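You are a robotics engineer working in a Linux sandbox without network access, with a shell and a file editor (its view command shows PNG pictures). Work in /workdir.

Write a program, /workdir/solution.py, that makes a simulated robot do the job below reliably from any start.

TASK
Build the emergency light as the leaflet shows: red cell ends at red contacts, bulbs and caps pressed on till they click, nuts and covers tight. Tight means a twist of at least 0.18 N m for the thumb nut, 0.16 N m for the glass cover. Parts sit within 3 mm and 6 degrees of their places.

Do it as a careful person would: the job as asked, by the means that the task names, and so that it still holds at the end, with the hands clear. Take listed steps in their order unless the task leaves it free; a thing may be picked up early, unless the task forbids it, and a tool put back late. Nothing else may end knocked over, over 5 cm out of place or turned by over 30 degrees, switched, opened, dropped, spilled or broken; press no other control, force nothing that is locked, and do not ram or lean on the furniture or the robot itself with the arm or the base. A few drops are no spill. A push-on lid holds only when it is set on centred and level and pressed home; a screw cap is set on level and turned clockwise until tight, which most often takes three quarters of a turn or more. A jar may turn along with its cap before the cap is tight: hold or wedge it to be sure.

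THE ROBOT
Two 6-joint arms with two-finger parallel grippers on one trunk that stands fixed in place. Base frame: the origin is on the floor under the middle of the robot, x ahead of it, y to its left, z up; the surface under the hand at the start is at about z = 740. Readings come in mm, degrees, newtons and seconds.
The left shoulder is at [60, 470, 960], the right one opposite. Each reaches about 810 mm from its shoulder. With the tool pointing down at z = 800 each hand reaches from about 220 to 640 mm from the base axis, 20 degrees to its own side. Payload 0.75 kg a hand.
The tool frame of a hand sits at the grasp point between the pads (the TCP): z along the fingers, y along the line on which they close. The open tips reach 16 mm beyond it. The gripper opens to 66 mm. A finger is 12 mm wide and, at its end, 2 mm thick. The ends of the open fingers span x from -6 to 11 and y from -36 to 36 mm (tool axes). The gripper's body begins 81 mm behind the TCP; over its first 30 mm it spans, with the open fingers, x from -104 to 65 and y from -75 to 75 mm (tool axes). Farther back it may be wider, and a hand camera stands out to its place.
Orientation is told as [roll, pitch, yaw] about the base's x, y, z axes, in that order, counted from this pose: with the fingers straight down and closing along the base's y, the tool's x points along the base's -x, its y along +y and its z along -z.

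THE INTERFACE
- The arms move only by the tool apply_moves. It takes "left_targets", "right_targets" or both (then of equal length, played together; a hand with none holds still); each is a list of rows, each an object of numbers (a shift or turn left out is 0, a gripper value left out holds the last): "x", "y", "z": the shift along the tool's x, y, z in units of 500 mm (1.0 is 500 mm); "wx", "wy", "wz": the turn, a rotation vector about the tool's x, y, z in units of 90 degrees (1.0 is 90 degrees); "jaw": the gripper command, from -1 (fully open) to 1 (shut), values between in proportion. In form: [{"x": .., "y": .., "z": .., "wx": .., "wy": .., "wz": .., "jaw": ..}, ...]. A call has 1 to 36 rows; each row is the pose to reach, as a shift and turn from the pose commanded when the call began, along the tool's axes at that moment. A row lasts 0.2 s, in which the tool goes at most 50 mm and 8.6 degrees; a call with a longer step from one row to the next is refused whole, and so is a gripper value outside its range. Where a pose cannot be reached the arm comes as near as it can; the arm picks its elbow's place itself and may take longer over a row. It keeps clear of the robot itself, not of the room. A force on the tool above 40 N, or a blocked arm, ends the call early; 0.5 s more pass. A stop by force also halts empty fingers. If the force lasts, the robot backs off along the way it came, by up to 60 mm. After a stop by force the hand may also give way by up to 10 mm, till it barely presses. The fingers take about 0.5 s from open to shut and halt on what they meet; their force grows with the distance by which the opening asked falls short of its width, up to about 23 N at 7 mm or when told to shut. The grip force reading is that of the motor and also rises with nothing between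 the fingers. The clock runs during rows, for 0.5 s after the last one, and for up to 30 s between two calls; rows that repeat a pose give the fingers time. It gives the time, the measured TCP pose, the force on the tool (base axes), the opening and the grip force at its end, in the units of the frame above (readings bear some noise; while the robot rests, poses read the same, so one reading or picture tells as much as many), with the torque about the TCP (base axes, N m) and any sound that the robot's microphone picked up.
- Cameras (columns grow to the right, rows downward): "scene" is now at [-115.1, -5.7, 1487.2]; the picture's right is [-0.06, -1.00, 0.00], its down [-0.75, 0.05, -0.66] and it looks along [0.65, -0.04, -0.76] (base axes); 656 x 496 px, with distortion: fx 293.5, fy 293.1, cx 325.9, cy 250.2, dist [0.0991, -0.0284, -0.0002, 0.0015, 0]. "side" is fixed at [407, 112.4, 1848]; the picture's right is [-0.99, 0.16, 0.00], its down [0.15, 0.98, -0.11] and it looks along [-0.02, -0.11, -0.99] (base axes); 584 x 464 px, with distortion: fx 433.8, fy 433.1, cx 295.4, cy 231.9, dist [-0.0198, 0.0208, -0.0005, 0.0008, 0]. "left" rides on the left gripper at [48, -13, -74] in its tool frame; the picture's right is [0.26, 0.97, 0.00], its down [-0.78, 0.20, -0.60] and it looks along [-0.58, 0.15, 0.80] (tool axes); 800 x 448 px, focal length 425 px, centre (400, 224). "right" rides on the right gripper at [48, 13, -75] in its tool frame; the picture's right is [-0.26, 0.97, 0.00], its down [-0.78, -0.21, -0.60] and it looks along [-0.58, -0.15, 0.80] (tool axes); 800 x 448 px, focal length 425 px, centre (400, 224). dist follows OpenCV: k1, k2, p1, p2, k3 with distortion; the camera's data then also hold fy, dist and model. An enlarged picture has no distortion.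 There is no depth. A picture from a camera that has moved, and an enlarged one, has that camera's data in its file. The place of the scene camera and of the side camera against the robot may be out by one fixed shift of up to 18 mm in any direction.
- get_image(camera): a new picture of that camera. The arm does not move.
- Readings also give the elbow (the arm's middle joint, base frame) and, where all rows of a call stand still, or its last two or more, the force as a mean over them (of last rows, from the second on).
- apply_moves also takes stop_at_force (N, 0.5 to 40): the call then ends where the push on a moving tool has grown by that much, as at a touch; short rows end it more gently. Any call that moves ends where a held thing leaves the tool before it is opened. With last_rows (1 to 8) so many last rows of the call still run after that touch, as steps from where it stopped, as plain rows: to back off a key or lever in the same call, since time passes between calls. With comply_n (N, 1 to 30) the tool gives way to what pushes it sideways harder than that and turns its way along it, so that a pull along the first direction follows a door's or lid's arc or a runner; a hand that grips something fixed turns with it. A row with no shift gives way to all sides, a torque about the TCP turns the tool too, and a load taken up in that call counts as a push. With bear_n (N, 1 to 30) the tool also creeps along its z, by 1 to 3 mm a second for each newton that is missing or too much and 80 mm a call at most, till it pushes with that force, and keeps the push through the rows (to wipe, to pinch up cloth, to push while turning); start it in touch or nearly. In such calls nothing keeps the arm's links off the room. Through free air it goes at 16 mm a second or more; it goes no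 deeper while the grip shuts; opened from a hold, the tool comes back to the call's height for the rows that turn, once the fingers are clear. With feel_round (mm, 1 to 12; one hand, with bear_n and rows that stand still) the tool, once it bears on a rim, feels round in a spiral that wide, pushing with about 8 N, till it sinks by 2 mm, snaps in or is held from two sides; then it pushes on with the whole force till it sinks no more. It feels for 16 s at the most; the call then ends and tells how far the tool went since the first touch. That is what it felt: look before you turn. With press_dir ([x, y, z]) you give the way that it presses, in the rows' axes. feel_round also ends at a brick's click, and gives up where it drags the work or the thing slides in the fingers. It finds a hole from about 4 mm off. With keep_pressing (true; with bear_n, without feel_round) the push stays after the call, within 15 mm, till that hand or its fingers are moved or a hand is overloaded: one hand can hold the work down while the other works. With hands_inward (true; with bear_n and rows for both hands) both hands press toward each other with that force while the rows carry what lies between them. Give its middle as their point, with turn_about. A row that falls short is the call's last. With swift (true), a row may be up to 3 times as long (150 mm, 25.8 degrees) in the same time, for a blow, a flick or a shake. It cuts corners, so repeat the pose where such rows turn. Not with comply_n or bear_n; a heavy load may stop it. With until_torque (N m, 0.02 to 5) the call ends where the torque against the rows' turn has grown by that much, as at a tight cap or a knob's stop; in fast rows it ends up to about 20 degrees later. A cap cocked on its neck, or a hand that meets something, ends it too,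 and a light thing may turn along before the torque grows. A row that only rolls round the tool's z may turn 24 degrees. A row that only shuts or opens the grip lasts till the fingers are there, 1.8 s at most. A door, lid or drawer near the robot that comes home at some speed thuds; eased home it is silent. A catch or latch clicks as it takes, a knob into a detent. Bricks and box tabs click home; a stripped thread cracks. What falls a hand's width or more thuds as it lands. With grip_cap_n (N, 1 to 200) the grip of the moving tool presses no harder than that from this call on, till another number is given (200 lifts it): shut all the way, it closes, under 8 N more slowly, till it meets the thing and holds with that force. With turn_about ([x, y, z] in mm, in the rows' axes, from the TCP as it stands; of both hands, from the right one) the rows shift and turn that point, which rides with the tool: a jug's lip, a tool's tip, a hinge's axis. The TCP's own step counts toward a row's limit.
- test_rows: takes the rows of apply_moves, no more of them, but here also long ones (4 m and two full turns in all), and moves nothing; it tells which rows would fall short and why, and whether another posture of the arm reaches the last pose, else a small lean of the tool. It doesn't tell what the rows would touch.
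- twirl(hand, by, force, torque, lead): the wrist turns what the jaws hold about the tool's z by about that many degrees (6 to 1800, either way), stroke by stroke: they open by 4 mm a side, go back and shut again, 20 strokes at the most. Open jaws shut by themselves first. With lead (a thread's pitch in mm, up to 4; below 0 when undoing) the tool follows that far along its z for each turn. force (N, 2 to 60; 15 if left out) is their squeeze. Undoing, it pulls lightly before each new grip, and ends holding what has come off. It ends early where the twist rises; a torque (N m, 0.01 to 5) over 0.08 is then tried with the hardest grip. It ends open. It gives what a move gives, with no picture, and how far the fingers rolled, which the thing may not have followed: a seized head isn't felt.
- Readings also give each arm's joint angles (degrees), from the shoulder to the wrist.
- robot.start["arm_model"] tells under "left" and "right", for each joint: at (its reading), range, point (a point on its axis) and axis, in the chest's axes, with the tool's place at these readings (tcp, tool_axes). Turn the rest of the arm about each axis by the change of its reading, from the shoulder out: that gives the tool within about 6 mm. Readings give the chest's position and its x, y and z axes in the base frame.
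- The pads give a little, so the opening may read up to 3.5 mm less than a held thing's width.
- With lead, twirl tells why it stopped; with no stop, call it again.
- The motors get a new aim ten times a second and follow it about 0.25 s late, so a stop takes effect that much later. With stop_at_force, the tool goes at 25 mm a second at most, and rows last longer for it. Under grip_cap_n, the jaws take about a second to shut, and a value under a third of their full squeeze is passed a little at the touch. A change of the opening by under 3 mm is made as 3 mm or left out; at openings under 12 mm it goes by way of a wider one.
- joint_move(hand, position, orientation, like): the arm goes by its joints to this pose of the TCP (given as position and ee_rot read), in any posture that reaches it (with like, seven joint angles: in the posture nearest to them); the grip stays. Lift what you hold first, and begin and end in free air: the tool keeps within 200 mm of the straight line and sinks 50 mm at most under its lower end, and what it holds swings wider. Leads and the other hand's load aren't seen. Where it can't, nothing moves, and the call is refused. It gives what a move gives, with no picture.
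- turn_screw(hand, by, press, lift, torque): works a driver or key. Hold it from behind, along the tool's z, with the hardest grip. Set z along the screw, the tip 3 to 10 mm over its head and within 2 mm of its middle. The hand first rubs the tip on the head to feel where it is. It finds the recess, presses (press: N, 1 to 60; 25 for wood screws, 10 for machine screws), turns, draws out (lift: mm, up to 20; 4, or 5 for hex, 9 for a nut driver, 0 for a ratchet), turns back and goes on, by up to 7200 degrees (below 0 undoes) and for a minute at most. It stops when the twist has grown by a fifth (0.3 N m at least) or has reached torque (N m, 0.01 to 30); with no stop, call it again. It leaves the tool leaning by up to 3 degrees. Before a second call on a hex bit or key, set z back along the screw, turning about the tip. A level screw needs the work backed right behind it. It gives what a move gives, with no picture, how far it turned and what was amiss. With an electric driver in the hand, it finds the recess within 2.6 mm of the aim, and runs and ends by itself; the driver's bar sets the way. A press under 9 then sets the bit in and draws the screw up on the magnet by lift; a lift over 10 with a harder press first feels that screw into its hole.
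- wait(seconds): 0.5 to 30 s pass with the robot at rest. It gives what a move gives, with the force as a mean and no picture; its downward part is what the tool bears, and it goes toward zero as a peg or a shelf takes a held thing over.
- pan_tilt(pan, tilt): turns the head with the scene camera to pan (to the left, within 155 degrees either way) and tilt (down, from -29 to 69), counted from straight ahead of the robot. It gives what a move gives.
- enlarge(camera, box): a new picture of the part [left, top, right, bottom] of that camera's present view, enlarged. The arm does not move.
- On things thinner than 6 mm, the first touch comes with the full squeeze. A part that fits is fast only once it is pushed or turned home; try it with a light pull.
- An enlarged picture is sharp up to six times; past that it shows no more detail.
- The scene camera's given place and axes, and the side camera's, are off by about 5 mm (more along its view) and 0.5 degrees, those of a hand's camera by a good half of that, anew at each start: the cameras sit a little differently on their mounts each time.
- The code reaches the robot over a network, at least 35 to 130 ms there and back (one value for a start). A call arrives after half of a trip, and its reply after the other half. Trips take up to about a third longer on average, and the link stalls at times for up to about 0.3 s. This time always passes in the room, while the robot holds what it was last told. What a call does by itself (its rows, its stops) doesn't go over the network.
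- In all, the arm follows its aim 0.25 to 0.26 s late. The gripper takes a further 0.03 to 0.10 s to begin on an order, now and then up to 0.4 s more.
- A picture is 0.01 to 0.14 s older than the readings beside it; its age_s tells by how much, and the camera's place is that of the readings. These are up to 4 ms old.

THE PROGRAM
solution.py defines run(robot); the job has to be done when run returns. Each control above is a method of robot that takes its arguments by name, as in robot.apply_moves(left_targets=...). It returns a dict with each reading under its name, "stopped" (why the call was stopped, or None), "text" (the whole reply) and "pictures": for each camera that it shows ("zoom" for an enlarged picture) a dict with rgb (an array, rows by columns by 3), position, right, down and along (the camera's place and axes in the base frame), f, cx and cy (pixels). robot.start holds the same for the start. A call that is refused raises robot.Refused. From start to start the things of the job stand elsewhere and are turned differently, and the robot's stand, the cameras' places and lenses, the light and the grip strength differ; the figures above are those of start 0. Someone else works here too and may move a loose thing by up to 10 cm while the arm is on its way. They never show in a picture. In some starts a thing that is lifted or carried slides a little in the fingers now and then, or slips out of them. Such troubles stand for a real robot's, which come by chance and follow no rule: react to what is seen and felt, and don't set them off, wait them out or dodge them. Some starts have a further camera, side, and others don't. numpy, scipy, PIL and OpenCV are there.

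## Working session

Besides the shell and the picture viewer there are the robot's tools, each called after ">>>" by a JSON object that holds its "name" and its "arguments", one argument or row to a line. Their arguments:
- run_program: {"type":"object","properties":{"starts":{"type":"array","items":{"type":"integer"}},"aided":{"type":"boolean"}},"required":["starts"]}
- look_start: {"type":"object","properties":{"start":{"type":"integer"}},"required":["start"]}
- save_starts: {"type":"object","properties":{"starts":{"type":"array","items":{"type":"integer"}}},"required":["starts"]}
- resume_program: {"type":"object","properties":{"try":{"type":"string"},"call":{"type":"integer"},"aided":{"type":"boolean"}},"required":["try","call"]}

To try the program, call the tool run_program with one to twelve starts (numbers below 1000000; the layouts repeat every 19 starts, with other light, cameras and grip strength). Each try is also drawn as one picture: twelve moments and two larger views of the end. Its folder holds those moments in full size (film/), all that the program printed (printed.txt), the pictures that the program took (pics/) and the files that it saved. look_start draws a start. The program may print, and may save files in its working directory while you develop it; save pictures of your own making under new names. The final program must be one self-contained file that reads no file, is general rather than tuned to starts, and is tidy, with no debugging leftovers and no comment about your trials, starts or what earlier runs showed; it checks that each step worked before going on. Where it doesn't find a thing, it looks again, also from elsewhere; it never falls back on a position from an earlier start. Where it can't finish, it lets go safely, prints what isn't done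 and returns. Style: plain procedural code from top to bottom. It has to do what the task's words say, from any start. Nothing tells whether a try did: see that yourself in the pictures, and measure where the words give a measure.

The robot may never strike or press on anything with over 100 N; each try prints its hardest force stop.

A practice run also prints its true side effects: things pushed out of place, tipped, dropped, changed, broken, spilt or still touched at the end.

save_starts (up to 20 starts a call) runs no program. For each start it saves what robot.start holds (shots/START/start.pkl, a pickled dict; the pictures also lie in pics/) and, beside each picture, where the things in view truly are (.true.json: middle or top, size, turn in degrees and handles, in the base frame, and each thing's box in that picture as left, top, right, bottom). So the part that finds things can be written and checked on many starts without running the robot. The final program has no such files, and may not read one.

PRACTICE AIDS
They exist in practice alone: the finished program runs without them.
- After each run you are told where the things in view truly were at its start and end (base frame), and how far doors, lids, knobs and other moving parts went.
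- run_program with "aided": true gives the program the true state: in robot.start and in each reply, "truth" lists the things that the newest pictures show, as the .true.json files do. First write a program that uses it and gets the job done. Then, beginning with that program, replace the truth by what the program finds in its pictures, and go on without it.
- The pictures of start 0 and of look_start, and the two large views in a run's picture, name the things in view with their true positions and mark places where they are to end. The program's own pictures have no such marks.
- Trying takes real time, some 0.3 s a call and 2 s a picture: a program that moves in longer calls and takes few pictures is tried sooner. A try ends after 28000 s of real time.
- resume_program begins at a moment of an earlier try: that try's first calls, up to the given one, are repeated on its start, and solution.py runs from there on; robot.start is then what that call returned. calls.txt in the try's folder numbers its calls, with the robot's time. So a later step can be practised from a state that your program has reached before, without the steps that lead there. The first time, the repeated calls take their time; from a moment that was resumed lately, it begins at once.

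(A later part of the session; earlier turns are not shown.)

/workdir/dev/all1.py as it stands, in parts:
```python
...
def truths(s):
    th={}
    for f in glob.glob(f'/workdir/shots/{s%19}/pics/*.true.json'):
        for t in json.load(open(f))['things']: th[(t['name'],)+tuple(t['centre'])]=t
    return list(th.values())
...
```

```bash
cd /workdir; cat dev/harness.py dev/e13.py dev/mk.sh dev/t16.py dev/jl.py dev/dv.py; ls runs shots
```

```text
# ======== development harness
import json as _json, pickle as _pickle, time as _time
np.set_printoptions(precision=2, suppress=True, linewidth=200)
DEV = dict(n=0, tag='', t0=_time.time())
class Spy:
    def __init__(self, robot):
        self.robot, self.start, self.Refused = robot, robot.start, robot.Refused
    def __getattr__(self, name):
        def f(**kw):
            try:
                r = getattr(self.robot, name)(**kw)
            except self.Refused as e:
                open('log.jsonl', 'a').write(_json.dumps(dict(n=DEV['n'], name=name, refused=str(e)))+'\n'); raise
            DEV['n'] += 1
            if 'truth' in r: DEV['truth'] = r['truth']
            kw2 = {k: (dict(n=len(v), last=v[-1]) if k.endswith('_targets') else v) for k, v in kw.items()}
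            open('log.jsonl', 'a').write(_json.dumps(dict(n=DEV['n'], name=name, tag=DEV['tag'], kw=kw2, aim={h: arms[h].get('aim') for h in HANDS},
                r={k: v for k, v in r.items() if k not in ('pictures', 'truth')}), default=lambda o: np.asarray(o).tolist())+'\n')
            if name in ('get_image', 'enlarge'):
                p = r['pictures']['zoom' if name == 'enlarge' else kw['camera']]
                _pickle.dump(dict(p, rgb=cv2.imencode('.jpg', p['rgb'], [cv2.IMWRITE_JPEG_QUALITY, 97, cv2.IMWRITE_JPEG_SAMPLING_FACTOR, cv2.IMWRITE_JPEG_SAMPLING_FACTOR_444])[1], cam=kw['camera'], tag=DEV['tag'], truth=r.get('truth'), arms={h: {k: v for k, v in arms[h].items()} for h in HANDS},
                    r={k: v for k, v in (r if 'left_position' in r else world['reading']).items() if k not in ('pictures', 'text', 'truth', 'arm_model')}), open(f"p{DEV['n']:04d}.pkl", 'wb'))
            return r
        return f
def _fmt(a):
    if isinstance(a, (float, np.floating)): return '%.2f' % a
    if isinstance(a, np.ndarray): return '[' + ' '.join('%.1f' % x for x in a.ravel()) + ']'
    if isinstance(a, (list, tuple)): return '(' + ' '.join(_fmt(x) for x in a) + ')'
    return str(a)
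def note(*a):
    open('notes.txt', 'a').write('%d t%.0f ' % (DEV['n'], world['reading']['time']) + ' '.join(_fmt(x) for x in a) + '\n')
def checkpoint(name):
    _pickle.dump((DEV['n'], {k: v for k, v in world.items() if k not in ('robot', 'reading')}, arms), open(f'state_{name}.pkl', 'wb')); note('CHECKPOINT', name)
def restore(robot, path):
    n, w, a = _pickle.load(open(path, 'rb')); DEV['n'] = n
    world.update(w); world.update(robot=Spy(robot), reading=robot.start)
    for h in HANDS: arms[h].update(a[h])
def tell(hand, what=''):
    r = world['reading']; note(what, 'F', np.array(r[hand + '_wrist_force']), 'M', np.array(r[hand + '_torque']) * 100, 'gap', r[hand + '_finger_gap'], r['stopped'], '|', ' '.join(l for l in r['text'].split('\n') if not l.startswith(('left_', 'right_', 'time', 'chest', 'head')))[:260])
def truth_of(hand, thing):
    hand_view(hand); T = [t for t in DEV.get('truth') or [] if thing['kind'] in t['name']]; H = [t for t in DEV.get('truth') or [] if 'housing' in t['name']]
    if T and H:
        t = min(T, key=lambda t: np.linalg.norm(np.array(t['centre']) - thing['pose'][:3, 3])); Hp = level(*H[0]['centre'][:2], 740, H[0]['yaw'])
        note('TRUTH', thing['kind'], carry(inverse(Hp), t['centre']), 'foot', t['foot_top_z'][0] - 740, t['foot_top_z'][1] - 740, 'yaw', t['yaw'] - H[0]['yaw'], 'tilt', t['tilt'])
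ENTRY={'cell':14.4,'surge module':4,'mains terminal':4,'charger module':4,'front plate':16.5,'thumb nut':13.5,'green cap':6.6,'red cap':6.6,'bulb':7.5,'reflector':10,'glass cover':10}
CLEAR={'cell':48,'surge module':48,'mains terminal':48,'charger module':48,'front plate':35,'thumb nut':35,'green cap':30,'red cap':30,'bulb':40,'reflector':42,'glass cover':52}
def scene_look(point,radius=170):
    camera=world['robot'].start['pictures'].get('scene') or world['cam']; T=camera_pose(camera); local=carry(inverse(T),point)
    u=cv2.projectPoints(local[None],np.zeros(3),np.zeros(3),np.array([[camera['f'],0,camera['cx']],[0,camera['f'],camera['cy']],[0,0,1]]),np.array(camera['dist']))[0][0,0]
    r=radius*camera['f']/local[2]
    picture=ask('enlarge',camera='scene',box=[u[0]-r,u[1]-.75*r,u[0]+r,u[1]+.75*r])['pictures']['zoom']
    return make_view(picture['rgb'], shifted(camera_pose(picture), world['scene_shift']), picture['f'], (picture['cx'] - 0.5, picture['cy'] - 0.5))
def where(h,seat,w): note(w,gap_between(held_pose(h),seat_pose(seat)))
def do(name,seat):
    H=things_of('housing')[0]; G=H['pose']@seat
    P=[(plan_carry(h,t,alike(name,G),name in TWIRLED),t) for h in HANDS for t in things_of(name) if 'seat' not in t]; P=[p for p in P if p[0]]
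    if not P: note('===== SKIP',name); return
    plan,t=min(P,key=lambda p:p[0]['cost']); h=plan['hand']; seat=inverse(H['pose'])@plan['goal']; DEV['tag']=name
    park([o for o in HANDS if o!=h][0])
    note('=====',name,h,plan['cost'],np.degrees(np.arccos(-plan['grip'][2,2])),joints_for(h,plan['goal']@plan['grip']))
    take(t,plan)
    go(h,seat_pose(seat,CLEAR[name])@inverse(arms[h]['grip']))
    e=ENTRY[name]
    if name!='front plate': look_at_work(h)
    carry_to(h,seat_pose(seat,e+4)); where(h,seat,'low')
    if name!='front plate': look_at_work(h)
    else: settle(h,seat_pose(seat,e+4)@inverse(arms[h]['grip']),.5,3); scene_look(G[:3,3])
    steer(h,arms[h]['grip'][:3,3],seat_pose(seat)[:3,3],.5); where(h,seat,'steered')
    carry_to(h,seat_pose(seat,-1 if e==4 or name in('cell','front plate','reflector') else e-5),stride=6); where(h,seat,'in'); tell(h)
    if height_over(h,seat)>1.5:
        press(h,{'bulb':25,'green cap':25,'red cap':25}.get(name,8),feel_round=4); where(h,seat,'felt'); tell(h)
    hand_view(h); truth_of(h,t)
    if name in TWIRLED:
        for k in range(3):
            r=ask('twirl',hand=h,by=1800,force=20,torque=.25,lead=1 if name=='thumb nut' else 3); lose_aim(h); where(h,seat,'twirled'); tell(h); truth_of(h,t)
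            if 'twist' in r['text'] or 'tight' in r['text']: break
    else: set_jaws(h,plan['width']+6)
    arms[h]['held']=None; t.update(seat=seat,pose=H['pose']@seat)
    slide(h,shifted(tool(h),45*UP)); truth_of(h,t); v=hand_view(h); check_work(v)
    note('seen',*[f(x) for f,x in zip((lambda p:gap_between(p,t['pose']),float),refit([v],t,world['things'],(4,4,6,5,5,5),(12,8,5,3)))])
ORDER=['cell','surge module','mains terminal','charger module','front plate','thumb nut','green cap','red cap','bulb','reflector','glass cover']
def run(robot):
    wake(Spy(robot)); world['cam']=robot.start['pictures']['scene']
    get_bearings(); things_of('housing')[0]['seat']=np.eye(4); checkpoint('bearings')
    for name in ORDER[1:]:
        for seat in seats(name): do(name,seat)
        checkpoint(name.split()[-1])
cd /workdir; cat dev/p[0-9]_*.py dev/harness.py dev/$1.py > solution.py; python -m pyflakes solution.py 2>/dev/null | head; python -c "import ast;ast.parse(open('/workdir/solution.py').read())"
exec(open('dev/all1.py').read())
n,W,A=pickle.load(open('runs/015_start0/state_bearings.pkl','rb')); world.update(W)
for h in HANDS: arms[h].update(A[h]); arms[h]['trim']*=0
pl=world['room']['plan']
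for s in map(int,sys.argv[1:]):
    TH=truths(s); th=[]
    for t in TH:
        k=[k for k in KINDS if k in t['name']]
        if k: th.append(dict(kind=k[0],pose=level(*t['centre'][:2],t['foot_top_z'][0],t['yaw'])))
    world['things']=th; world['room']['heights']=world['room']['heights']*0
    H=things_of('housing')[0]['pose']; o=''; t0=time.time()
    for k in ['cell','surge module','mains terminal','charger module','front plate','thumb nut','bulb','reflector','glass cover']:
        o+=' |'+k[:3]
        free=things_of(k)
        for seat in seats(k):
            G=H@seat
            if not free: break
            if k!='front plate':
                up=k in TWIRLED
                P=[(plan_carry(h,t,alike(k,G),up),t) for h in HANDS for t in free]; P=[p for p in P if p[0]]
                if P: p,t=min(P,key=lambda p:p[0]['cost']); o+=' %s%.0f'%(p['hand'][0].upper(),np.degrees(np.arccos(-p['grip'][2,2])))
                else:
                    t=free[0]; c=[h[0] for h in HANDS if any(best_stance(h,t,place_options(alike(k,G),g),42)[1] is not None for g in grips(k,up))]
                    o+=' ~'+''.join(c) if c else ' DRAG'
                    if not any(best_stance(h,t,pick_options(t,g),42)[1] is not None for g in grips(k) for h in HANDS): o+='(NOPICK)'
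            else: t=free[0]
            t['pose']=G; free=[x for x in free if x is not t]
    print(s,o,'%.0fs'%(time.time()-t0),flush=True)
exec(open('/workdir/dev/all1.py').read())
def logs(run): return [json.loads(l) for l in open(f'/workdir/runs/{run}/log.jsonl')]
def jtable(run,h,a,b):
    L=[d for d in logs(run) if 'r' in d and 'left_position' in d['r']]
    for d,e in zip(L,L[1:]):
        if a<=d['n']<=b and d['name']=='apply_moves':
            world['reading']=d['r']; q=joints(h); aim=np.array(e['aim'][h]); print(d['n'],'q',q,'lag',q-aim,'p',read_pose(h)[:3,3].round(1))
    print('play',play_of(h,q))
import pickle,glob,cv2,numpy as np,os
from PIL import Image
def load(f):
    p=pickle.load(open(f,'rb')); p['rgb']=cv2.imdecode(p['rgb'],1); p['file']=f; return p
def loadrun(d): return [load(f) for f in sorted(glob.glob(d+'/p*.pkl'))]
def sheet(ims,out,cols=3,scale=1.,labels=None):
    ims=[cv2.resize(np.ascontiguousarray(i),None,fx=scale,fy=scale,interpolation=cv2.INTER_AREA if scale<=1 else cv2.INTER_CUBIC) for i in ims]
    w=max(i.shape[1] for i in ims);h=max(i.shape[0] for i in ims); rows=-(-len(ims)//cols)
    M=np.zeros((h*rows,w*cols,3),np.uint8)
    for k,i in enumerate(ims):
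        y,x=k//cols*h,k%cols*w; M[y:y+i.shape[0],x:x+i.shape[1]]=i
        cv2.putText(M,str(labels[k] if labels else k),(x+3,y+14),0,.5,(255,255,0),1,cv2.LINE_AA)
    Image.fromarray(M).save(out)
def mkview(p):
    T=frame(np.c_[p['right'],p['down'],p['along']],p['position'])
    T[:3,:3]=Rot.from_matrix(T[:3,:3]).as_matrix()
    return dict(T=T,f=p['f'],c=np.array([p['cx'],p['cy']])-.5,tint=features(p['rgb']),rgb=p['rgb'],blind=[],margin=4)
def overlay(v,things,others=(),s=1,im=None):
    if im is None: im=cv2.resize(v['rgb'],None,fx=s,fy=s,interpolation=cv2.INTER_CUBIC)
    for k,(solids,T) in enumerate(things):
        pts,n,a,b,*_=visible_edges(v,solids,T,list(others)+things[:k]+things[k+1:],4.0)
        if not len(pts): continue
        u=project(v,carry(T,pts)); o,st=find_edges(v,u,n,a,b,3)
        for q,oo,ss in zip(u,o,st):
            cv2.circle(im,tuple(int(x) for x in ((q+.5)*s-.5)*16),14,(0,255,0) if abs(oo)<1.5 and ss>.15 else (255,0,255),-1,cv2.LINE_AA,4)
    for h in v['blind']: cv2.polylines(im,[(h*s).astype(np.int32)],True,(255,255,0))
    return im
def bundle(views,poses,groups,fn,P,free,reaches,prior=None,spread=(30,30,30,10,10,10)):
    """views[i] uses poses[groups[i]]"""
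    P=dict(P); poses=dict(poses); P0=dict(P); keys=sorted(set(groups)); n=len(free); poses0=dict(poses)
    for reach in reaches:
        m=fn(P); data=[]
        for v,g in zip(views,groups):
            T=poses[g]; pts,nr,a,b,rc=visible_edges(v,m,T,v.get('others',[]))
            if len(pts)<5: continue
            u=project(v,carry(T,pts)); o,st=find_edges(v,u,nr,a,b,reach)
            s=m[rc]; d=pts[:,:2]-s[:,1:3]; r=np.linalg.norm(d,axis=1); inner=(s[:,0]==1)&(abs(r-s[:,6])<abs(r-s[:,5]))
            uv=np.where(s[:,:1]==1,d/r[:,None],d/np.maximum(s[:,5:7],1e-6)); w=(pts[:,2]-s[:,3])/(s[:,4]-s[:,3])
            data.append((v,g,rc,uv,w,inner,nr,(u*nr).sum(1)+o,st))
        def res(d,m,T):
            v,g,rc,uv,w,inner,nr,at,st=d; s=m[rc]
            rad=np.where(s[:,:1]==1,np.where(inner,s[:,6],s[:,5])[:,None],s[:,5:7])
            pts=np.c_[s[:,1:3]+uv*rad,s[:,3]+w*(s[:,4]-s[:,3])]
            return (project(v,carry(T,pts))*nr).sum(1)-at
        for sc in np.geomspace(reach*.7,max(.6,reach*.2),3):
            m=fn(P); ms=[fn(dict(P,**{k:P[k]+.01})) for k in free]
            N=n+6*len(keys); H=np.diag(np.r_[np.full(n,.05),np.tile(np.array(spread,float)**-2,len(keys))]); gr=np.zeros(N); allr=[]
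            for d in data:
                T=poses[d[1]]; r=res(d,m,T); allr.append(r[d[8]>.15])
                J=np.stack([res(d,mm,T) for mm in ms]+[res(d,m,nudged(T,.01*e)) for e in np.eye(6)],1); J=(J-r[:,None])/.01
                w=d[8]/(1+(r/sc)**2)**2/sc**2; ix=np.r_[np.arange(n),n+6*keys.index(d[1])+np.arange(6)]
                H[np.ix_(ix,ix)]+=J.T*w@J; gr[ix]+=J.T*w@r
            x=-np.linalg.solve(H,gr)
            for k,dx in zip(free,x): P[k]+=dx
            for j,g in enumerate(keys): poses[g]=nudged(poses[g],x[n+6*j:n+6*j+6])
        print(reach,'mad %.3f'%np.median(abs(np.concatenate(allr))),end='; ')
    sd=np.sqrt(np.diag(np.linalg.inv(H)))
    print('\n'+', '.join(f'{k}={P[k]:.2f}'+('?' if s>.15 else '') for k,s in zip(free,sd)))
    return P,poses
runs:
002_start1
003_start0
004_start0
005_start0
006_start5
007_start5
008_start5
009_start5
010_start5
011_start5
012_start24
012_start5
013_start5
014_start0
014_start100
014_start120
014_start140
014_start160
014_start180
014_start20
014_start40
014_start60
014_start80
015_start0
015_start5
016_start0
017_start0
018_start0
019_start18

shots:
0
1
10
11
12
13
14
15
16
17
18
2
3
4
5
6
7
8
9
```

```bash
cd /workdir; cat dev/all1.py; grep -v sight runs/019_start18/notes.txt | cut -c1-230 | sed -n 1,140p
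```

```text
import pickle,glob,json,os,time,sys
for _f in sorted(glob.glob('/workdir/dev/p[0-9]_*.py')): exec(compile(open(_f).read(),_f,'exec'))
exec(open("/workdir/dev/dv.py").read())
def note(*a): print(*a)
np.set_printoptions(precision=2,suppress=True,linewidth=200)
TR5={'left':np.r_[-0.22,0.07,-0.45,0.64,-0.25,-2.78,-3,-.2,-1.6,-2.4,1.9,1.2,0,0,0],'right':np.r_[0.67,0.27,0.14,-2.48,1.98,2.51,7.2,2.6,-1.8,-4.9,-1.6,-2.0,0,0,0]}
def truths(s):
    th={}
    for f in glob.glob(f'/workdir/shots/{s%19}/pics/*.true.json'):
        for t in json.load(open(f))['things']: th[(t['name'],)+tuple(t['centre'])]=t
    return list(th.values())
def oldview(p,trim):
    h=p['cam']; world['reading']=p['r']; arms[h].update(trim=trim[h],mount=inverse(read_pose(h))@camera_pose(p))
    return make_view(p['rgb'],tool(h)@camera_mount(h),p['f'],(p['cx']-.5,p['cy']-.5))
_ov=oldview
def oldview(p,trim):
    v=_ov(p,trim); v['blind']=finger_outlines(v,tool(p['cam']),opening(p['cam'])); return v
def sceneviews(P): return [make_view(p['rgb'],camera_pose(p),p['f'],(p['cx']-.5,p['cy']-.5)) for p in P if p['cam']=='scene']
def handview(p):
    h=p['cam']; world['reading']=p['r']; arms[h].update(p['arms'][h])
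    v=make_view(p['rgb'],tool(h)@camera_mount(h),p['f'],(p['cx']-.5,p['cy']-.5)); v['blind']=finger_outlines(v,tool(h),opening(h)); return v
49 t118 misfits [0.7 1.0 0.5 0.7 0.8 0.8 0.1 0.5 0.8 1.1 0.5 0.8 0.5 0.8 0.5 1.6 0.7 0.8 0.7 0.9 0.5 1.0 1.1 1.2 1.0 1.6 1.2 1.3 0.8 1.2 1.0 1.0] ([0.0 -0.0 0.2 0.3 0.4 5.7 -0.4 0.4 0.1 -1.2 -1.0 0.8 0.2 0.3 -0.1] [-0.8 -0.1 -0.0 
49 t118 CHECKPOINT bearings
49 t118 ===== surge module left 4.37 16.00 [49.3 62.9 41.2 11.1 63.4 -50.1]
51 t132 hover surge module 0.68 [0.1 0.6 -0.1 -0.0 -0.0 -0.2]
54 t135 above [-1.0 -0.8 -0.5 0.1 0.3 -0.3]
55 t136 down [0.3 -1.3 -0.4 -0.1 -0.0 -0.2]
55 t136 settled [0.3 -1.3 -0.4 -0.1 -0.0 -0.2]
56 t137 closed 27.00 28 [0.2 -1.1 -0.7 -0.2 -0.0 -0.1] 26.80
57 t139 lifted 27.00 None
58 t139 in hand 0.60 [-0.5 0.1 -0.1 0.0 0.0 -0.1]
58 t139 route 2 16.80
61 t142 work 0.98 [-0.0 -0.4 -0.0 0.2 -0.1 0.0]
61 t142 in hand 0.60 [0.1 0.1 -0.2 0.1 -0.0 -0.2]
62 t144 low [-0.2 1.4 6.9 0.4 -0.0 0.0]
63 t144 work 0.88 [-0.2 -0.0 0.7 -0.1 -0.0 0.1]
63 t144 in hand 0.54 [0.1 -0.1 0.0 -0.2 0.1 0.1]
69 t157 steered [0.1 0.5 0.9 -0.2 0.3 -0.0]
70 t158 in [0.5 0.2 0.1 0.1 -0.1 0.1]
70 t158  F [-13.6 15.3 5.7] M [-10.0 9.0 0.0] gap 27.00 None | left joints allow a turn about the tool's z of: [120.0, -220.0]
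72 t158 TRUTH surge module [83.0 29.0 24.0] foot 12.00 36.00 yaw 1.00 tilt 0
75 t161 TRUTH surge module [83.0 28.0 24.0] foot 12.00 36.00 yaw 0.00 tilt 0
76 t161 work 0.99 [0.3 0.1 -0.4 0.1 0.1 -0.1]
76 t161 seen [-0.4 -0.1 0.0 -0.2 -0.2 -0.3] 0.82
76 t161 CHECKPOINT module
76 t161 ===== mains terminal left 3.78 8.00 [59.5 61.6 43.4 -7.7 70.7 -123.8]
78 t167 hover mains terminal 0.95 [-0.3 0.0 0.2 0.0 0.0 -0.1]
79 t168 above [0.5 0.5 0.1 0.0 -0.1 0.4]
80 t170 down [-0.1 0.2 -0.8 -0.1 -0.1 0.2]
80 t170 settled [-0.1 0.2 -0.8 -0.1 -0.1 0.2]
81 t171 closed 20.80 22 [-0.4 -0.1 -1.0 -0.1 -0.1 -0.0] 26.50
82 t172 lifted 20.80 None
83 t172 in hand 0.89 [0.6 -0.1 -0.5 0.3 0.3 0.0]
85 t180 work 0.98 [-0.2 0.4 0.0 -0.4 -0.1 -0.0]
85 t180 in hand 0.72 [-0.1 0.0 0.1 0.1 0.3 -0.1]
86 t182 low [-1.4 0.8 5.1 0.1 0.3 -0.2]
87 t182 work 0.93 [0.2 -0.4 -0.3 -0.1 0.1 -0.1]
87 t182 in hand 0.81 [0.1 -0.0 -0.0 0.1 0.3 -0.1]
89 t186 steered [0.3 0.2 0.7 -0.1 -0.6 0.1]
90 t187 in [0.3 0.1 0.8 0.1 0.1 0.1]
90 t187  F [-12.9 20.6 4.7] M [-19.0 -29.0 -2.0] gap 20.80 None | left joints allow a turn about the tool's z of: [50.0, -300.0]
92 t187 TRUTH mains terminal [83.0 -25.0 22.0] foot 12.00 32.00 yaw 180.00 tilt 1
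95 t190 TRUTH mains terminal [83.0 -25.0 21.0] foot 12.00 31.00 yaw 180.00 tilt 0
96 t190 work 0.95 [-0.3 0.4 -0.3 0.2 -0.1 0.1]
96 t190 seen [0.2 -0.2 0.2 -0.0 0.0 -0.5] 0.95
96 t190 CHECKPOINT terminal
96 t190 ===== charger module left 0.87 0.00 [52.4 61.4 42.5 -0.3 75.4 47.1]
98 t195 hover charger module 0.92 [0.1 0.0 0.0 -0.0 0.0 -0.5]
99 t196 above [-0.7 0.4 -0.2 0.2 -0.1 0.2]
100 t198 down [-0.7 0.5 -0.3 0.1 0.3 0.2]
100 t198 settled [-0.7 0.5 -0.3 0.1 0.3 0.2]
101 t199 closed 17.10 18 [-0.7 0.5 -0.6 0.1 0.3 -0.1] 26.80
102 t200 lifted 17.10 None
103 t200 in hand 0.94 [0.1 0.1 0.1 -0.2 0.0 0.0]
103 t200 route 2 19.05
106 t206 work 0.94 [0.1 -0.3 0.4 -0.1 0.2 -0.1]
106 t206 in hand 0.91 [-0.0 0.0 0.1 -0.0 0.0 -0.0]
107 t207 low [-1.1 1.5 4.8 0.3 0.1 -0.1]
108 t207 work 0.83 [0.2 0.1 -0.0 0.1 0.0 -0.0]
108 t207 in hand 0.59 [-0.0 0.0 -0.1 -0.0 -0.1 0.0]
114 t220 steered [0.4 -0.2 -0.1 -0.3 -0.3 -0.2]
115 t222 in [0.3 0.3 -0.3 0.0 -0.1 0.2]
115 t222  F [-15.3 20.5 4.4] M [-27.0 -8.0 -2.0] gap 17.10 None | left joints allow a turn about the tool's z of: [220.0, -120.0]
117 t222 TRUTH charger module [45.0 1.0 26.0] foot 12.00 40.00 yaw 1.00 tilt 0
120 t224 TRUTH charger module [45.0 1.0 26.0] foot 12.00 40.00 yaw 1.00 tilt 0
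121 t224 work 0.97 [-0.1 0.0 -0.1 -0.1 0.1 -0.0]
121 t224 seen [0.1 0.0 0.1 -0.0 -0.0 0.2] 0.92
121 t224 CHECKPOINT module
121 t224 ===== front plate left 0.84 8.00 [47.2 54.6 51.3 5.9 79.1 40.3]
123 t227 hover front plate 0.75 [-0.0 -0.2 0.4 -0.0 0.2 -0.0]
124 t228 above [-0.4 -0.3 0.4 -0.1 0.1 -0.0]
125 t230 down [-0.7 0.5 -1.0 -0.2 0.1 -0.1]
125 t230 settled [-0.7 0.5 -1.0 -0.2 0.1 -0.1]
126 t231 closed 23.60 24 [-0.8 0.6 -1.3 -0.2 0.1 -0.1] 27.00
127 t232 lifted 23.60 None
128 t232 in hand 0.63 [0.1 0.2 -0.2 0.2 0.2 -0.1]
128 t232 route 2 18.60
131 t236 low [-0.9 -0.3 15.6 0.5 0.2 -0.2]
134 t238 steered [-0.1 0.1 19.5 -0.0 0.1 -0.1]
135 t240 in [-1.2 1.1 1.5 0.1 0.5 -0.0]
135 t240  F [-0.9 0.7 10.7] M [53.0 32.0 -6.0] gap 23.60 None | left joints allow a turn about the tool's z of: [210.0, -130.0]
137 t240 TRUTH front plate [-1.0 -1.0 57.0] foot 44.00 70.00 yaw 0.00 tilt 0
140 t243 TRUTH front plate [-1.0 -1.0 57.0] foot 44.00 70.00 yaw 0.00 tilt 0
141 t243 work 0.75 [-0.9 1.1 1.1 0.1 -0.2 0.1]
141 t243 seen [-0.0 0.0 0.0 -0.0 0.0 0.0] 0.75
141 t243 CHECKPOINT plate
141 t243 ===== thumb nut left 0.01 0.00 [39.1 31.3 93.3 -0.3 54.9 3.6]
143 t246 hover thumb nut 0.73 [0.7 0.4 0.1 -0.0 -0.0 -0.0]
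144 t247 above [-0.2 -0.4 0.8 -0.0 -0.2 -0.1]
145 t249 down [0.8 0.1 -0.3 -0.1 -0.2 -0.1]
145 t249 settled [0.8 0.1 -0.3 -0.1 -0.2 -0.1]
146 t250 closed 24.50 25.00 [0.9 0.5 -0.4 -0.1 -0.2 -0.1] 27.50
147 t252 lifted 24.50 None
148 t252 in hand 0.66 [0.7 -0.2 0.3 -0.1 -0.2 -0.0]
150 t254 work 0.63 [-0.3 -0.7 -0.5 0.0 -0.1 -0.2]
150 t254 in hand 0.43 [-0.0 -0.1 0.0 -0.0 -0.0 0.0]
151 t255 low [0.1 -1.6 17.4 0.1 -0.1 -0.0]
152 t255 work 0.70 [-1.0 0.5 -0.0 0.0 -0.1 -0.6]
152 t255 in hand 0.29 [-0.1 -0.0 0.0 0.0 -0.0 0.0]
155 t261 steered [-0.4 0.3 14.3 0.5 -0.1 0.8]
156 t262 in [-0.1 -0.3 8.6 0.1 0.0 -0.3]
156 t262  F [0.6 -0.4 3.8] M [20.0 21.0 -6.0] gap 24.50 None | left joints allow a turn about the tool's z of: [170.0, -170.0]
157 t280 felt [-0.1 -0.9 5.1 -0.9 -0.7 -0.2]
157 t280  F [-6.9 3.9 10.3] M [-16.0 -38.0 -11.0] gap 24.50 None | left joints allow a turn about the tool's z of: [170.0, -170.0] the left tool went since the first touch: [-0.1, 0.2, -1.4]
159 t280 TRUTH thumb nut [-130.0 -1.0 66.0] foot 54.00 78.00 yaw 73.00 tilt 0
160 t307 twirled [-0.4 0.3 5.8 -0.2 2.0 -179.3]
160 t307  F [-2.3 2.7 -0.4] M [-53.0 -8.0 5.0] gap 24.80 the arm has no room for the strokes | fingers rolled: 153.0 strokes: 5 stopped: the arm has no room for the strokes
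161 t307 TRUTH thumb nut [-130.0 -1.0 66.0] foot 54.00 78.00 yaw -76.00 tilt 0
162 t338 twirled [0.7 1.9 5.3 0.8 0.6 -103.9]
162 t338  F [5.4 -4.6 -0.3] M [12.0 13.0 7.0] gap 24.50 the arm has no room for the strokes | fingers rolled: 14.0 strokes: 3 stopped: the arm has no room for the strokes
163 t338 TRUTH thumb nut [-130.0 0.3 66.0] foot 54.00 78.00 yaw -89.00 tilt 0
164 t406 twirled [1.6 0.9 -9.4 -0.9 3.7 -177.0]
164 t406  F [4.9 -2.0 0.2] M [15.0 3.0 -6.0] gap 66.00 None | fingers rolled: 110.0 strokes: 4
165 t406 TRUTH thumb nut [-130.0 0.3 65.0] foot 53.00 77.00 yaw 163.00 tilt 0
167 t408 TRUTH thumb nut [-130.0 0.3 65.0] foot 53.00 77.00 yaw 163.00 tilt 0
168 t408 work 0.74 [1.2 -2.0 -0.2 -0.1 -0.0 1.2]
168 t408 seen [-0.2 1.8 3.4 -0.9 -0.3 -0.0] 0.51
168 t408 ===== SKIP thumb nut
168 t408 CHECKPOINT nut
170 t416 ===== green cap right 4.40 16.00 [55.4 58.8 40.7 -0.3 62.4 -9.5]
172 t420 hover green cap 0.63 [0.3 -0.6 0.0 0.0 -0.0 0.0]
173 t422 above [-1.3 -0.9 -1.4 0.0 0.2 -0.1]
174 t422 down [0.5 -1.7 -1.0 -0.5 0.2 -0.3]
175 t424 settled [1.0 0.3 -0.4 -0.1 -0.0 0.1]
176 t425 closed 14.60 14 [1.2 1.1 -0.1 0.2 -0.0 -0.0] 27.10
177 t426 lifted 14.60 None
178 t426 in hand 0.42 [-1.0 -0.1 0.0 -0.0 0.1 0.0]
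178 t426 route 2 23.40
181 t430 work 0.75 [0.3 1.4 0.0 0.1 0.0 0.0]
181 t430 in hand 0.75 [-0.4 0.0 0.1 0.0 -0.0 -0.0]
182 t431 low [0.8 -1.3 6.3 -0.2 0.0 0.1]
183 t431 work 0.74 [-0.1 -0.1 0.4 -0.1 -0.2 -0.1]
183 t431 in hand 0.00 [0.0 0.0 0.0 -0.0 -0.0 -0.0]
189 t445 steered [-0.8 -1.4 1.0 0.1 1.6 0.6]
190 t446 in [-1.1 -0.9 0.7 -0.5 0.4 0.2]
190 t446  F [5.3 7.6 -2.5] M [23.0 -4.0 0.0] gap 14.60 None | right joints allow a turn about the tool's z of: [180.0, -160.0]
196 t449 work 0.79 [-0.7 -0.3 -0.1 -0.0 0.1 -0.1]
196 t449 seen [0.1 -0.0 0.6 -0.0 -0.1 -0.0] 0.50
196 t449 CHECKPOINT cap
197 t457 ===== red cap left 2.61 0.00 [51.2 45.6 64.7 -0.5 69.0 1.2]
197 t457 route 3 22.40
```

View /workdir/start0/pics/000_side.png

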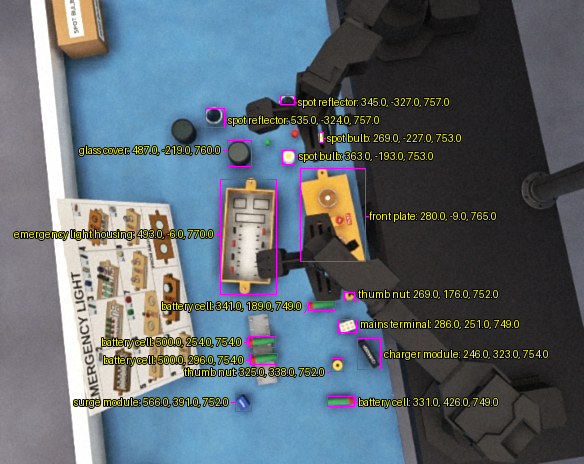

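```bash
cd /workdir; grep -v sight runs/019_start18/notes.txt | cut -c1-260 | sed -n 140,300p | grep -E "=====|TRUTH| F |felt|twirled|in \[|closed"
```

```text
209 t475 closed 17.70 18 [0.2 -1.8 3.1 -0.3 -0.0 -0.0] 26.70
221 t492 in [-0.1 -1.2 4.1 -0.3 -0.3 -0.3]
221 t492  F [-4.2 4.5 6.9] M [6.0 -5.0 -4.0] gap 17.70 None | left joints allow a turn about the tool's z of: [170.0, -170.0]
222 t495 felt [0.5 -0.2 -0.2 -0.2 0.0 -0.2]
222 t495  F [-3.1 4.2 -0.1] M [-21.0 -27.0 -2.0] gap 17.70 stopped in row 3 (left hand): it sank and bears again, or is held from two sides; the commanded pose is now the measured one | left joints allow a turn about the tool's z of: [170.0, -170.0] the left t
228 t497 ===== bulb left 4.23 24.00 [45.4 27.8 103.6 -1.0 24.2 -4.0]
235 t507 closed 28.50 30 [0.9 1.5 -2.4 0.1 0.1 0.5] 27.30
247 t522 in [-0.4 0.5 1.8 0.2 0.3 0.1]
247 t522  F [1.1 -0.5 4.5] M [23.0 25.0 1.0] gap 28.50 None | left joints allow a turn about the tool's z of: [170.0, -170.0]
248 t530 felt [1.8 -1.2 -0.6 -1.6 -1.3 -0.7]
248 t530  F [-3.6 3.8 1.6] M [-14.0 -47.0 -3.0] gap 28.50 stopped in row 3 (left hand): it sank and bears again, or is held from two sides; the commanded pose is now the measured one | left joints allow a turn about the tool's z of: [170.0, -180.0] the left to
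250 t530 TRUTH bulb [-60.0 0.0 61.0] foot 48.00 74.00 yaw 32.00 tilt 0
253 t533 TRUTH bulb [-60.0 0.0 61.0] foot 48.00 74.00 yaw 32.00 tilt 0
256 t540 ===== bulb right 1.37 0.00 [53.6 58.4 41.4 -2.1 78.2 4.4]
262 t549 closed 28.50 30 [-1.2 0.4 -1.5 -0.0 0.3 -0.2] 27.20
276 t569 in [-1.1 -0.1 2.1 -0.4 0.2 -0.0]
276 t569  F [18.6 25.2 -3.1] M [-22.0 34.0 2.0] gap 28.50 None | right joints allow a turn about the tool's z of: [170.0, -180.0]
277 t579 felt [2.8 4.4 -1.1 1.2 -1.2 -0.4]
277 t579  F [-7.0 -10.4 -2.3] M [28.0 -27.0 3.0] gap 28.50 stopped in row 3 (right hand): it sank and bears again, or is held from two sides; the commanded pose is now the measured one | right joints allow a turn about the tool's z of: [170.0, -180.0] the righ
279 t579 TRUTH bulb [61.0 0.9 61.0] foot 48.00 74.00 yaw 179.00 tilt 1
282 t582 TRUTH bulb [61.0 0.9 61.0] foot 48.00 74.00 yaw 179.00 tilt 0
285 t589 ===== reflector left 0.40 8.00 [45.0 33.6 87.8 -0.4 49.8 -5.1]
292 t600 closed 40.00 41.00 [-0.3 0.3 -1.3 -0.1 0.0 0.1] 27.00
306 t620 in [0.2 -0.7 0.9 0.0 0.1 -0.1]
306 t620  F [0.5 -0.4 10.2] M [34.0 29.0 8.0] gap 40.00 None | left joints allow a turn about the tool's z of: [170.0, -180.0]
308 t620 TRUTH reflector [-62.0 1.1 65.0] foot 48.00 82.00 yaw 36.00 tilt 0
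311 t623 TRUTH reflector [-62.0 1.1 65.0] foot 48.00 82.00 yaw 36.00 tilt 0
313 t628 ===== reflector right 0.17 0.00 [53.6 58.9 39.0 -2.0 80.2 4.3]
320 t638 closed 40.30 41.00 [0.5 -0.5 0.0 -0.1 0.1 0.1] 26.90
333 t656 in [0.4 0.7 1.4 0.2 -0.1 -0.0]
333 t656  F [17.6 24.7 -0.2] M [-39.0 20.0 -5.0] gap 40.30 None | right joints allow a turn about the tool's z of: [170.0, -170.0]
335 t656 TRUTH reflector [61.0 0.9 65.0] foot 48.00 82.00 yaw 134.00 tilt 0
338 t659 TRUTH reflector [61.0 0.9 65.0] foot 48.00 82.00 yaw 134.00 tilt 0
339 t659 ===== SKIP glass cover
339 t659 ===== glass cover right 0.10 0.00 [53.8 58.2 40.0 -2.2 79.9 4.5]
344 t665 closed 55.20 57.00 [-0.2 -0.4 -0.3 -0.1 -0.1 0.1] 27.30
358 t685 in [-0.6 -0.3 6.1 -0.2 -0.2 -0.1]
358 t685  F [17.2 24.2 0.4] M [-69.0 2.0 -6.0] gap 55.20 None | right joints allow a turn about the tool's z of: [170.0, -180.0]
359 t698 felt [1.6 1.8 3.9 0.2 -0.6 -1.2]
359 t698  F [0.0 0.9 1.7] M [36.0 -19.0 4.0] gap 55.20 stopped in row 3 (right hand): it sank and bears again, or is held from two sides; the commanded pose is now the measured one | right joints allow a turn about the tool's z of: [170.0, -180.0] the right to
361 t698 TRUTH glass cover [61.0 0.9 73.0] foot 53.00 93.00 yaw 213.00 tilt 0
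362 t711 twirled [8.2 -4.0 -2.6 -1.4 -0.9 -88.0]
362 t711  F [-15.3 -21.0 -0.6] M [21.0 -18.0 0.0] gap 65.70 the force on the tool passed its limit at 40 N (the readings are from after the stop); the commanded pose is now the measured one | stops so far: 1, the hardest at 40 N stopped: the force on the tool 
363 t711 TRUTH glass cover [63.1 -0.4 73.0] foot 53.00 93.00 yaw 128.00 tilt 0
364 t736 twirled [6.0 -2.5 24.7 -3.3 -2.8 -156.8]
364 t736  F [-12.2 -15.0 -2.3] M [25.0 -18.0 0.0] gap 66.00 the force on the tool changed by as much as was asked; the commanded pose is now the measured one | stops so far: 1, the hardest at 40 N stopped: the force on the tool changed by as much as was asked;
365 t736 TRUTH glass cover [62.1 -0.3 72.0] foot 52.00 92.00 yaw 67.00 tilt 0
366 t740 twirled [7.5 -3.1 28.3 -2.9 -2.7 -156.9]
366 t740  F [-14.1 -18.9 -1.3] M [25.0 -18.0 2.0] gap 0.00 the jaws are shut, and hold nothing | stops so far: 1, the hardest at 40 N fingers rolled: 0.0 strokes: 0 stopped: the jaws are shut, and hold nothing
367 t740 TRUTH glass cover [62.1 -1.3 72.0] foot 52.00 92.00 yaw 67.00 tilt 0
369 t741 TRUTH glass cover [62.1 -1.3 72.0] foot 52.00 92.00 yaw 67.00 tilt 0
```

```bash
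cd /workdir; cat > dev/t22.py <<'E'
exec(open('dev/all1.py').read())
for s in range(19):
    TH=truths(s); d={}
    for t in TH: d.setdefault(t['name'].split()[-1],[]).append(t)
    print(s,' '.join(k[:4]+':'+';'.join('%d,%d'%tuple(t['centre'][:2])+(',%d°'%t['yaw'] if k in('housing','plate') else '') for t in v) for k,v in sorted(d.items())))
E
python dev/t22.py
```

```text
0 bulb:363,-193;269,-227 cell:331,426;500,296;500,254;341,189 cove:487,-219 hous:493,-6,-102° modu:246,323;566,391 nut:269,176;325,338 plat:280,-9,-88° refl:345,-327;535,-324 term:286,251
1 bulb:386,-156;422,-253 cell:683,334;564,333;483,309;607,246 cove:496,-169 hous:478,46,-89° modu:409,254;344,474 nut:321,267;238,348 plat:285,72,-97° refl:277,-319;494,-348 term:330,414
2 bulb:388,-167;286,-186 cell:540,309;449,356;448,314;558,212 cove:402,-250 hous:456,18,-95° modu:365,413;321,354 nut:279,228;241,357 plat:245,28,-98° refl:575,-169;281,-370 term:350,253
3 bulb:369,-235;444,-269 cell:367,320;218,149;465,244;467,202 cove:529,-292 hous:425,-50,-90° modu:541,-23;538,221 nut:321,152;260,206 plat:273,-37,-95° refl:556,-118;318,-410 term:523,19
4 bulb:359,-74;383,-139 cell:427,463;490,357;496,315;414,281 cove:566,-127 hous:484,87,-88° modu:532,511;349,407 nut:401,385;330,317 plat:311,109,-93° refl:472,-110;255,-263 term:272,443
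5 bulb:357,-222;338,-297 cell:576,342;463,289;470,248;539,232 cove:569,-231 hous:416,4,-90° modu:324,207;249,299 nut:324,276;344,355 plat:234,-50,-97° refl:265,-336;493,-322 term:386,259
6 bulb:350,-53;466,-135 cell:560,438;741,378;547,355;631,295 cove:599,-128 hous:516,120,-89° modu:423,375;551,573 nut:479,325;365,388 plat:334,134,-86° refl:545,-233;438,-292 term:301,533
7 bulb:411,-80;298,-103 cell:383,486;388,380;531,362;450,312 cove:563,-142 hous:439,115,-80° modu:314,473;232,354 nut:334,335;282,340 plat:252,98,-88° refl:481,-94;205,-243 term:244,537
8 bulb:298,-232;332,-359 cell:510,416;580,340;637,233;428,224 cove:458,-226 hous:464,-24,-94° modu:311,425;358,221 nut:370,154;307,242 plat:265,0,-90° refl:544,-260;372,-226 term:519,177
9 bulb:569,-174;450,-231 cell:641,353;527,395;517,354;610,209 cove:648,-115 hous:514,32,-92° modu:409,339;492,220 nut:381,234;289,276 plat:340,30,-99° refl:533,-351;717,-234 term:613,265
10 bulb:507,-133;420,-258 cell:472,385;572,405;574,306;484,260 cove:575,-138 hous:522,56,92° modu:514,526;375,200 nut:320,255;380,369 plat:296,14,-84° refl:276,-324;512,-306 term:430,471
11 bulb:427,-228;430,-318 cell:508,414;663,239;503,197;496,156 cove:528,-319 hous:464,-49,-90° modu:610,128;405,338 nut:320,159;266,264 plat:288,-35,-83° refl:616,-9;607,-380 term:375,163
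12 bulb:403,-90;387,-174 cell:437,425;509,412;611,320;590,242 cove:524,-109 hous:473,102,-90° modu:358,481;575,146 nut:360,244;282,302 plat:300,73,-91° refl:579,3;447,-265 term:396,329
13 bulb:387,-174;353,-231 cell:500,388;500,346;500,304;576,250 cove:636,-160 hous:464,30,-92° modu:420,258;267,256 nut:324,223;266,366 plat:284,27,-93° refl:544,-183;403,-343 term:421,341
14 bulb:507,-125;556,-186 cell:669,478;534,383;538,342;416,329 cove:609,-112 hous:537,112,-93° modu:505,526;351,403 nut:426,409;332,345 plat:340,124,-91° refl:361,-288;449,-271 term:616,332
15 bulb:328,-40;375,-114 cell:423,473;623,454;622,412;558,339 cove:452,-84 hous:510,126,-93° modu:591,588;380,566 nut:314,375;348,445 plat:352,154,-93° refl:500,-168;389,-195 term:393,381
16 bulb:405,-119;340,-99 cell:408,541;511,397;492,359;363,339 cove:476,-176 hous:475,100,-90° modu:377,270;584,161 nut:247,296;264,366 plat:304,91,-89° refl:263,-171;582,-118 term:358,486
17 bulb:354,-47;593,-126 cell:368,457;475,382;477,340;625,192 cove:575,-15 hous:456,77,-92° modu:413,360;361,579 nut:315,342;256,436 plat:298,156,-90° refl:474,-167;398,-181 term:615,463
18 bulb:340,-135;396,-159 cell:545,459;362,373;367,331;500,269 cove:477,-155 hous:416,54,-90° modu:418,572;572,292 nut:296,298;220,381 plat:244,114,-87° refl:531,128;444,-235 term:255,505
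```

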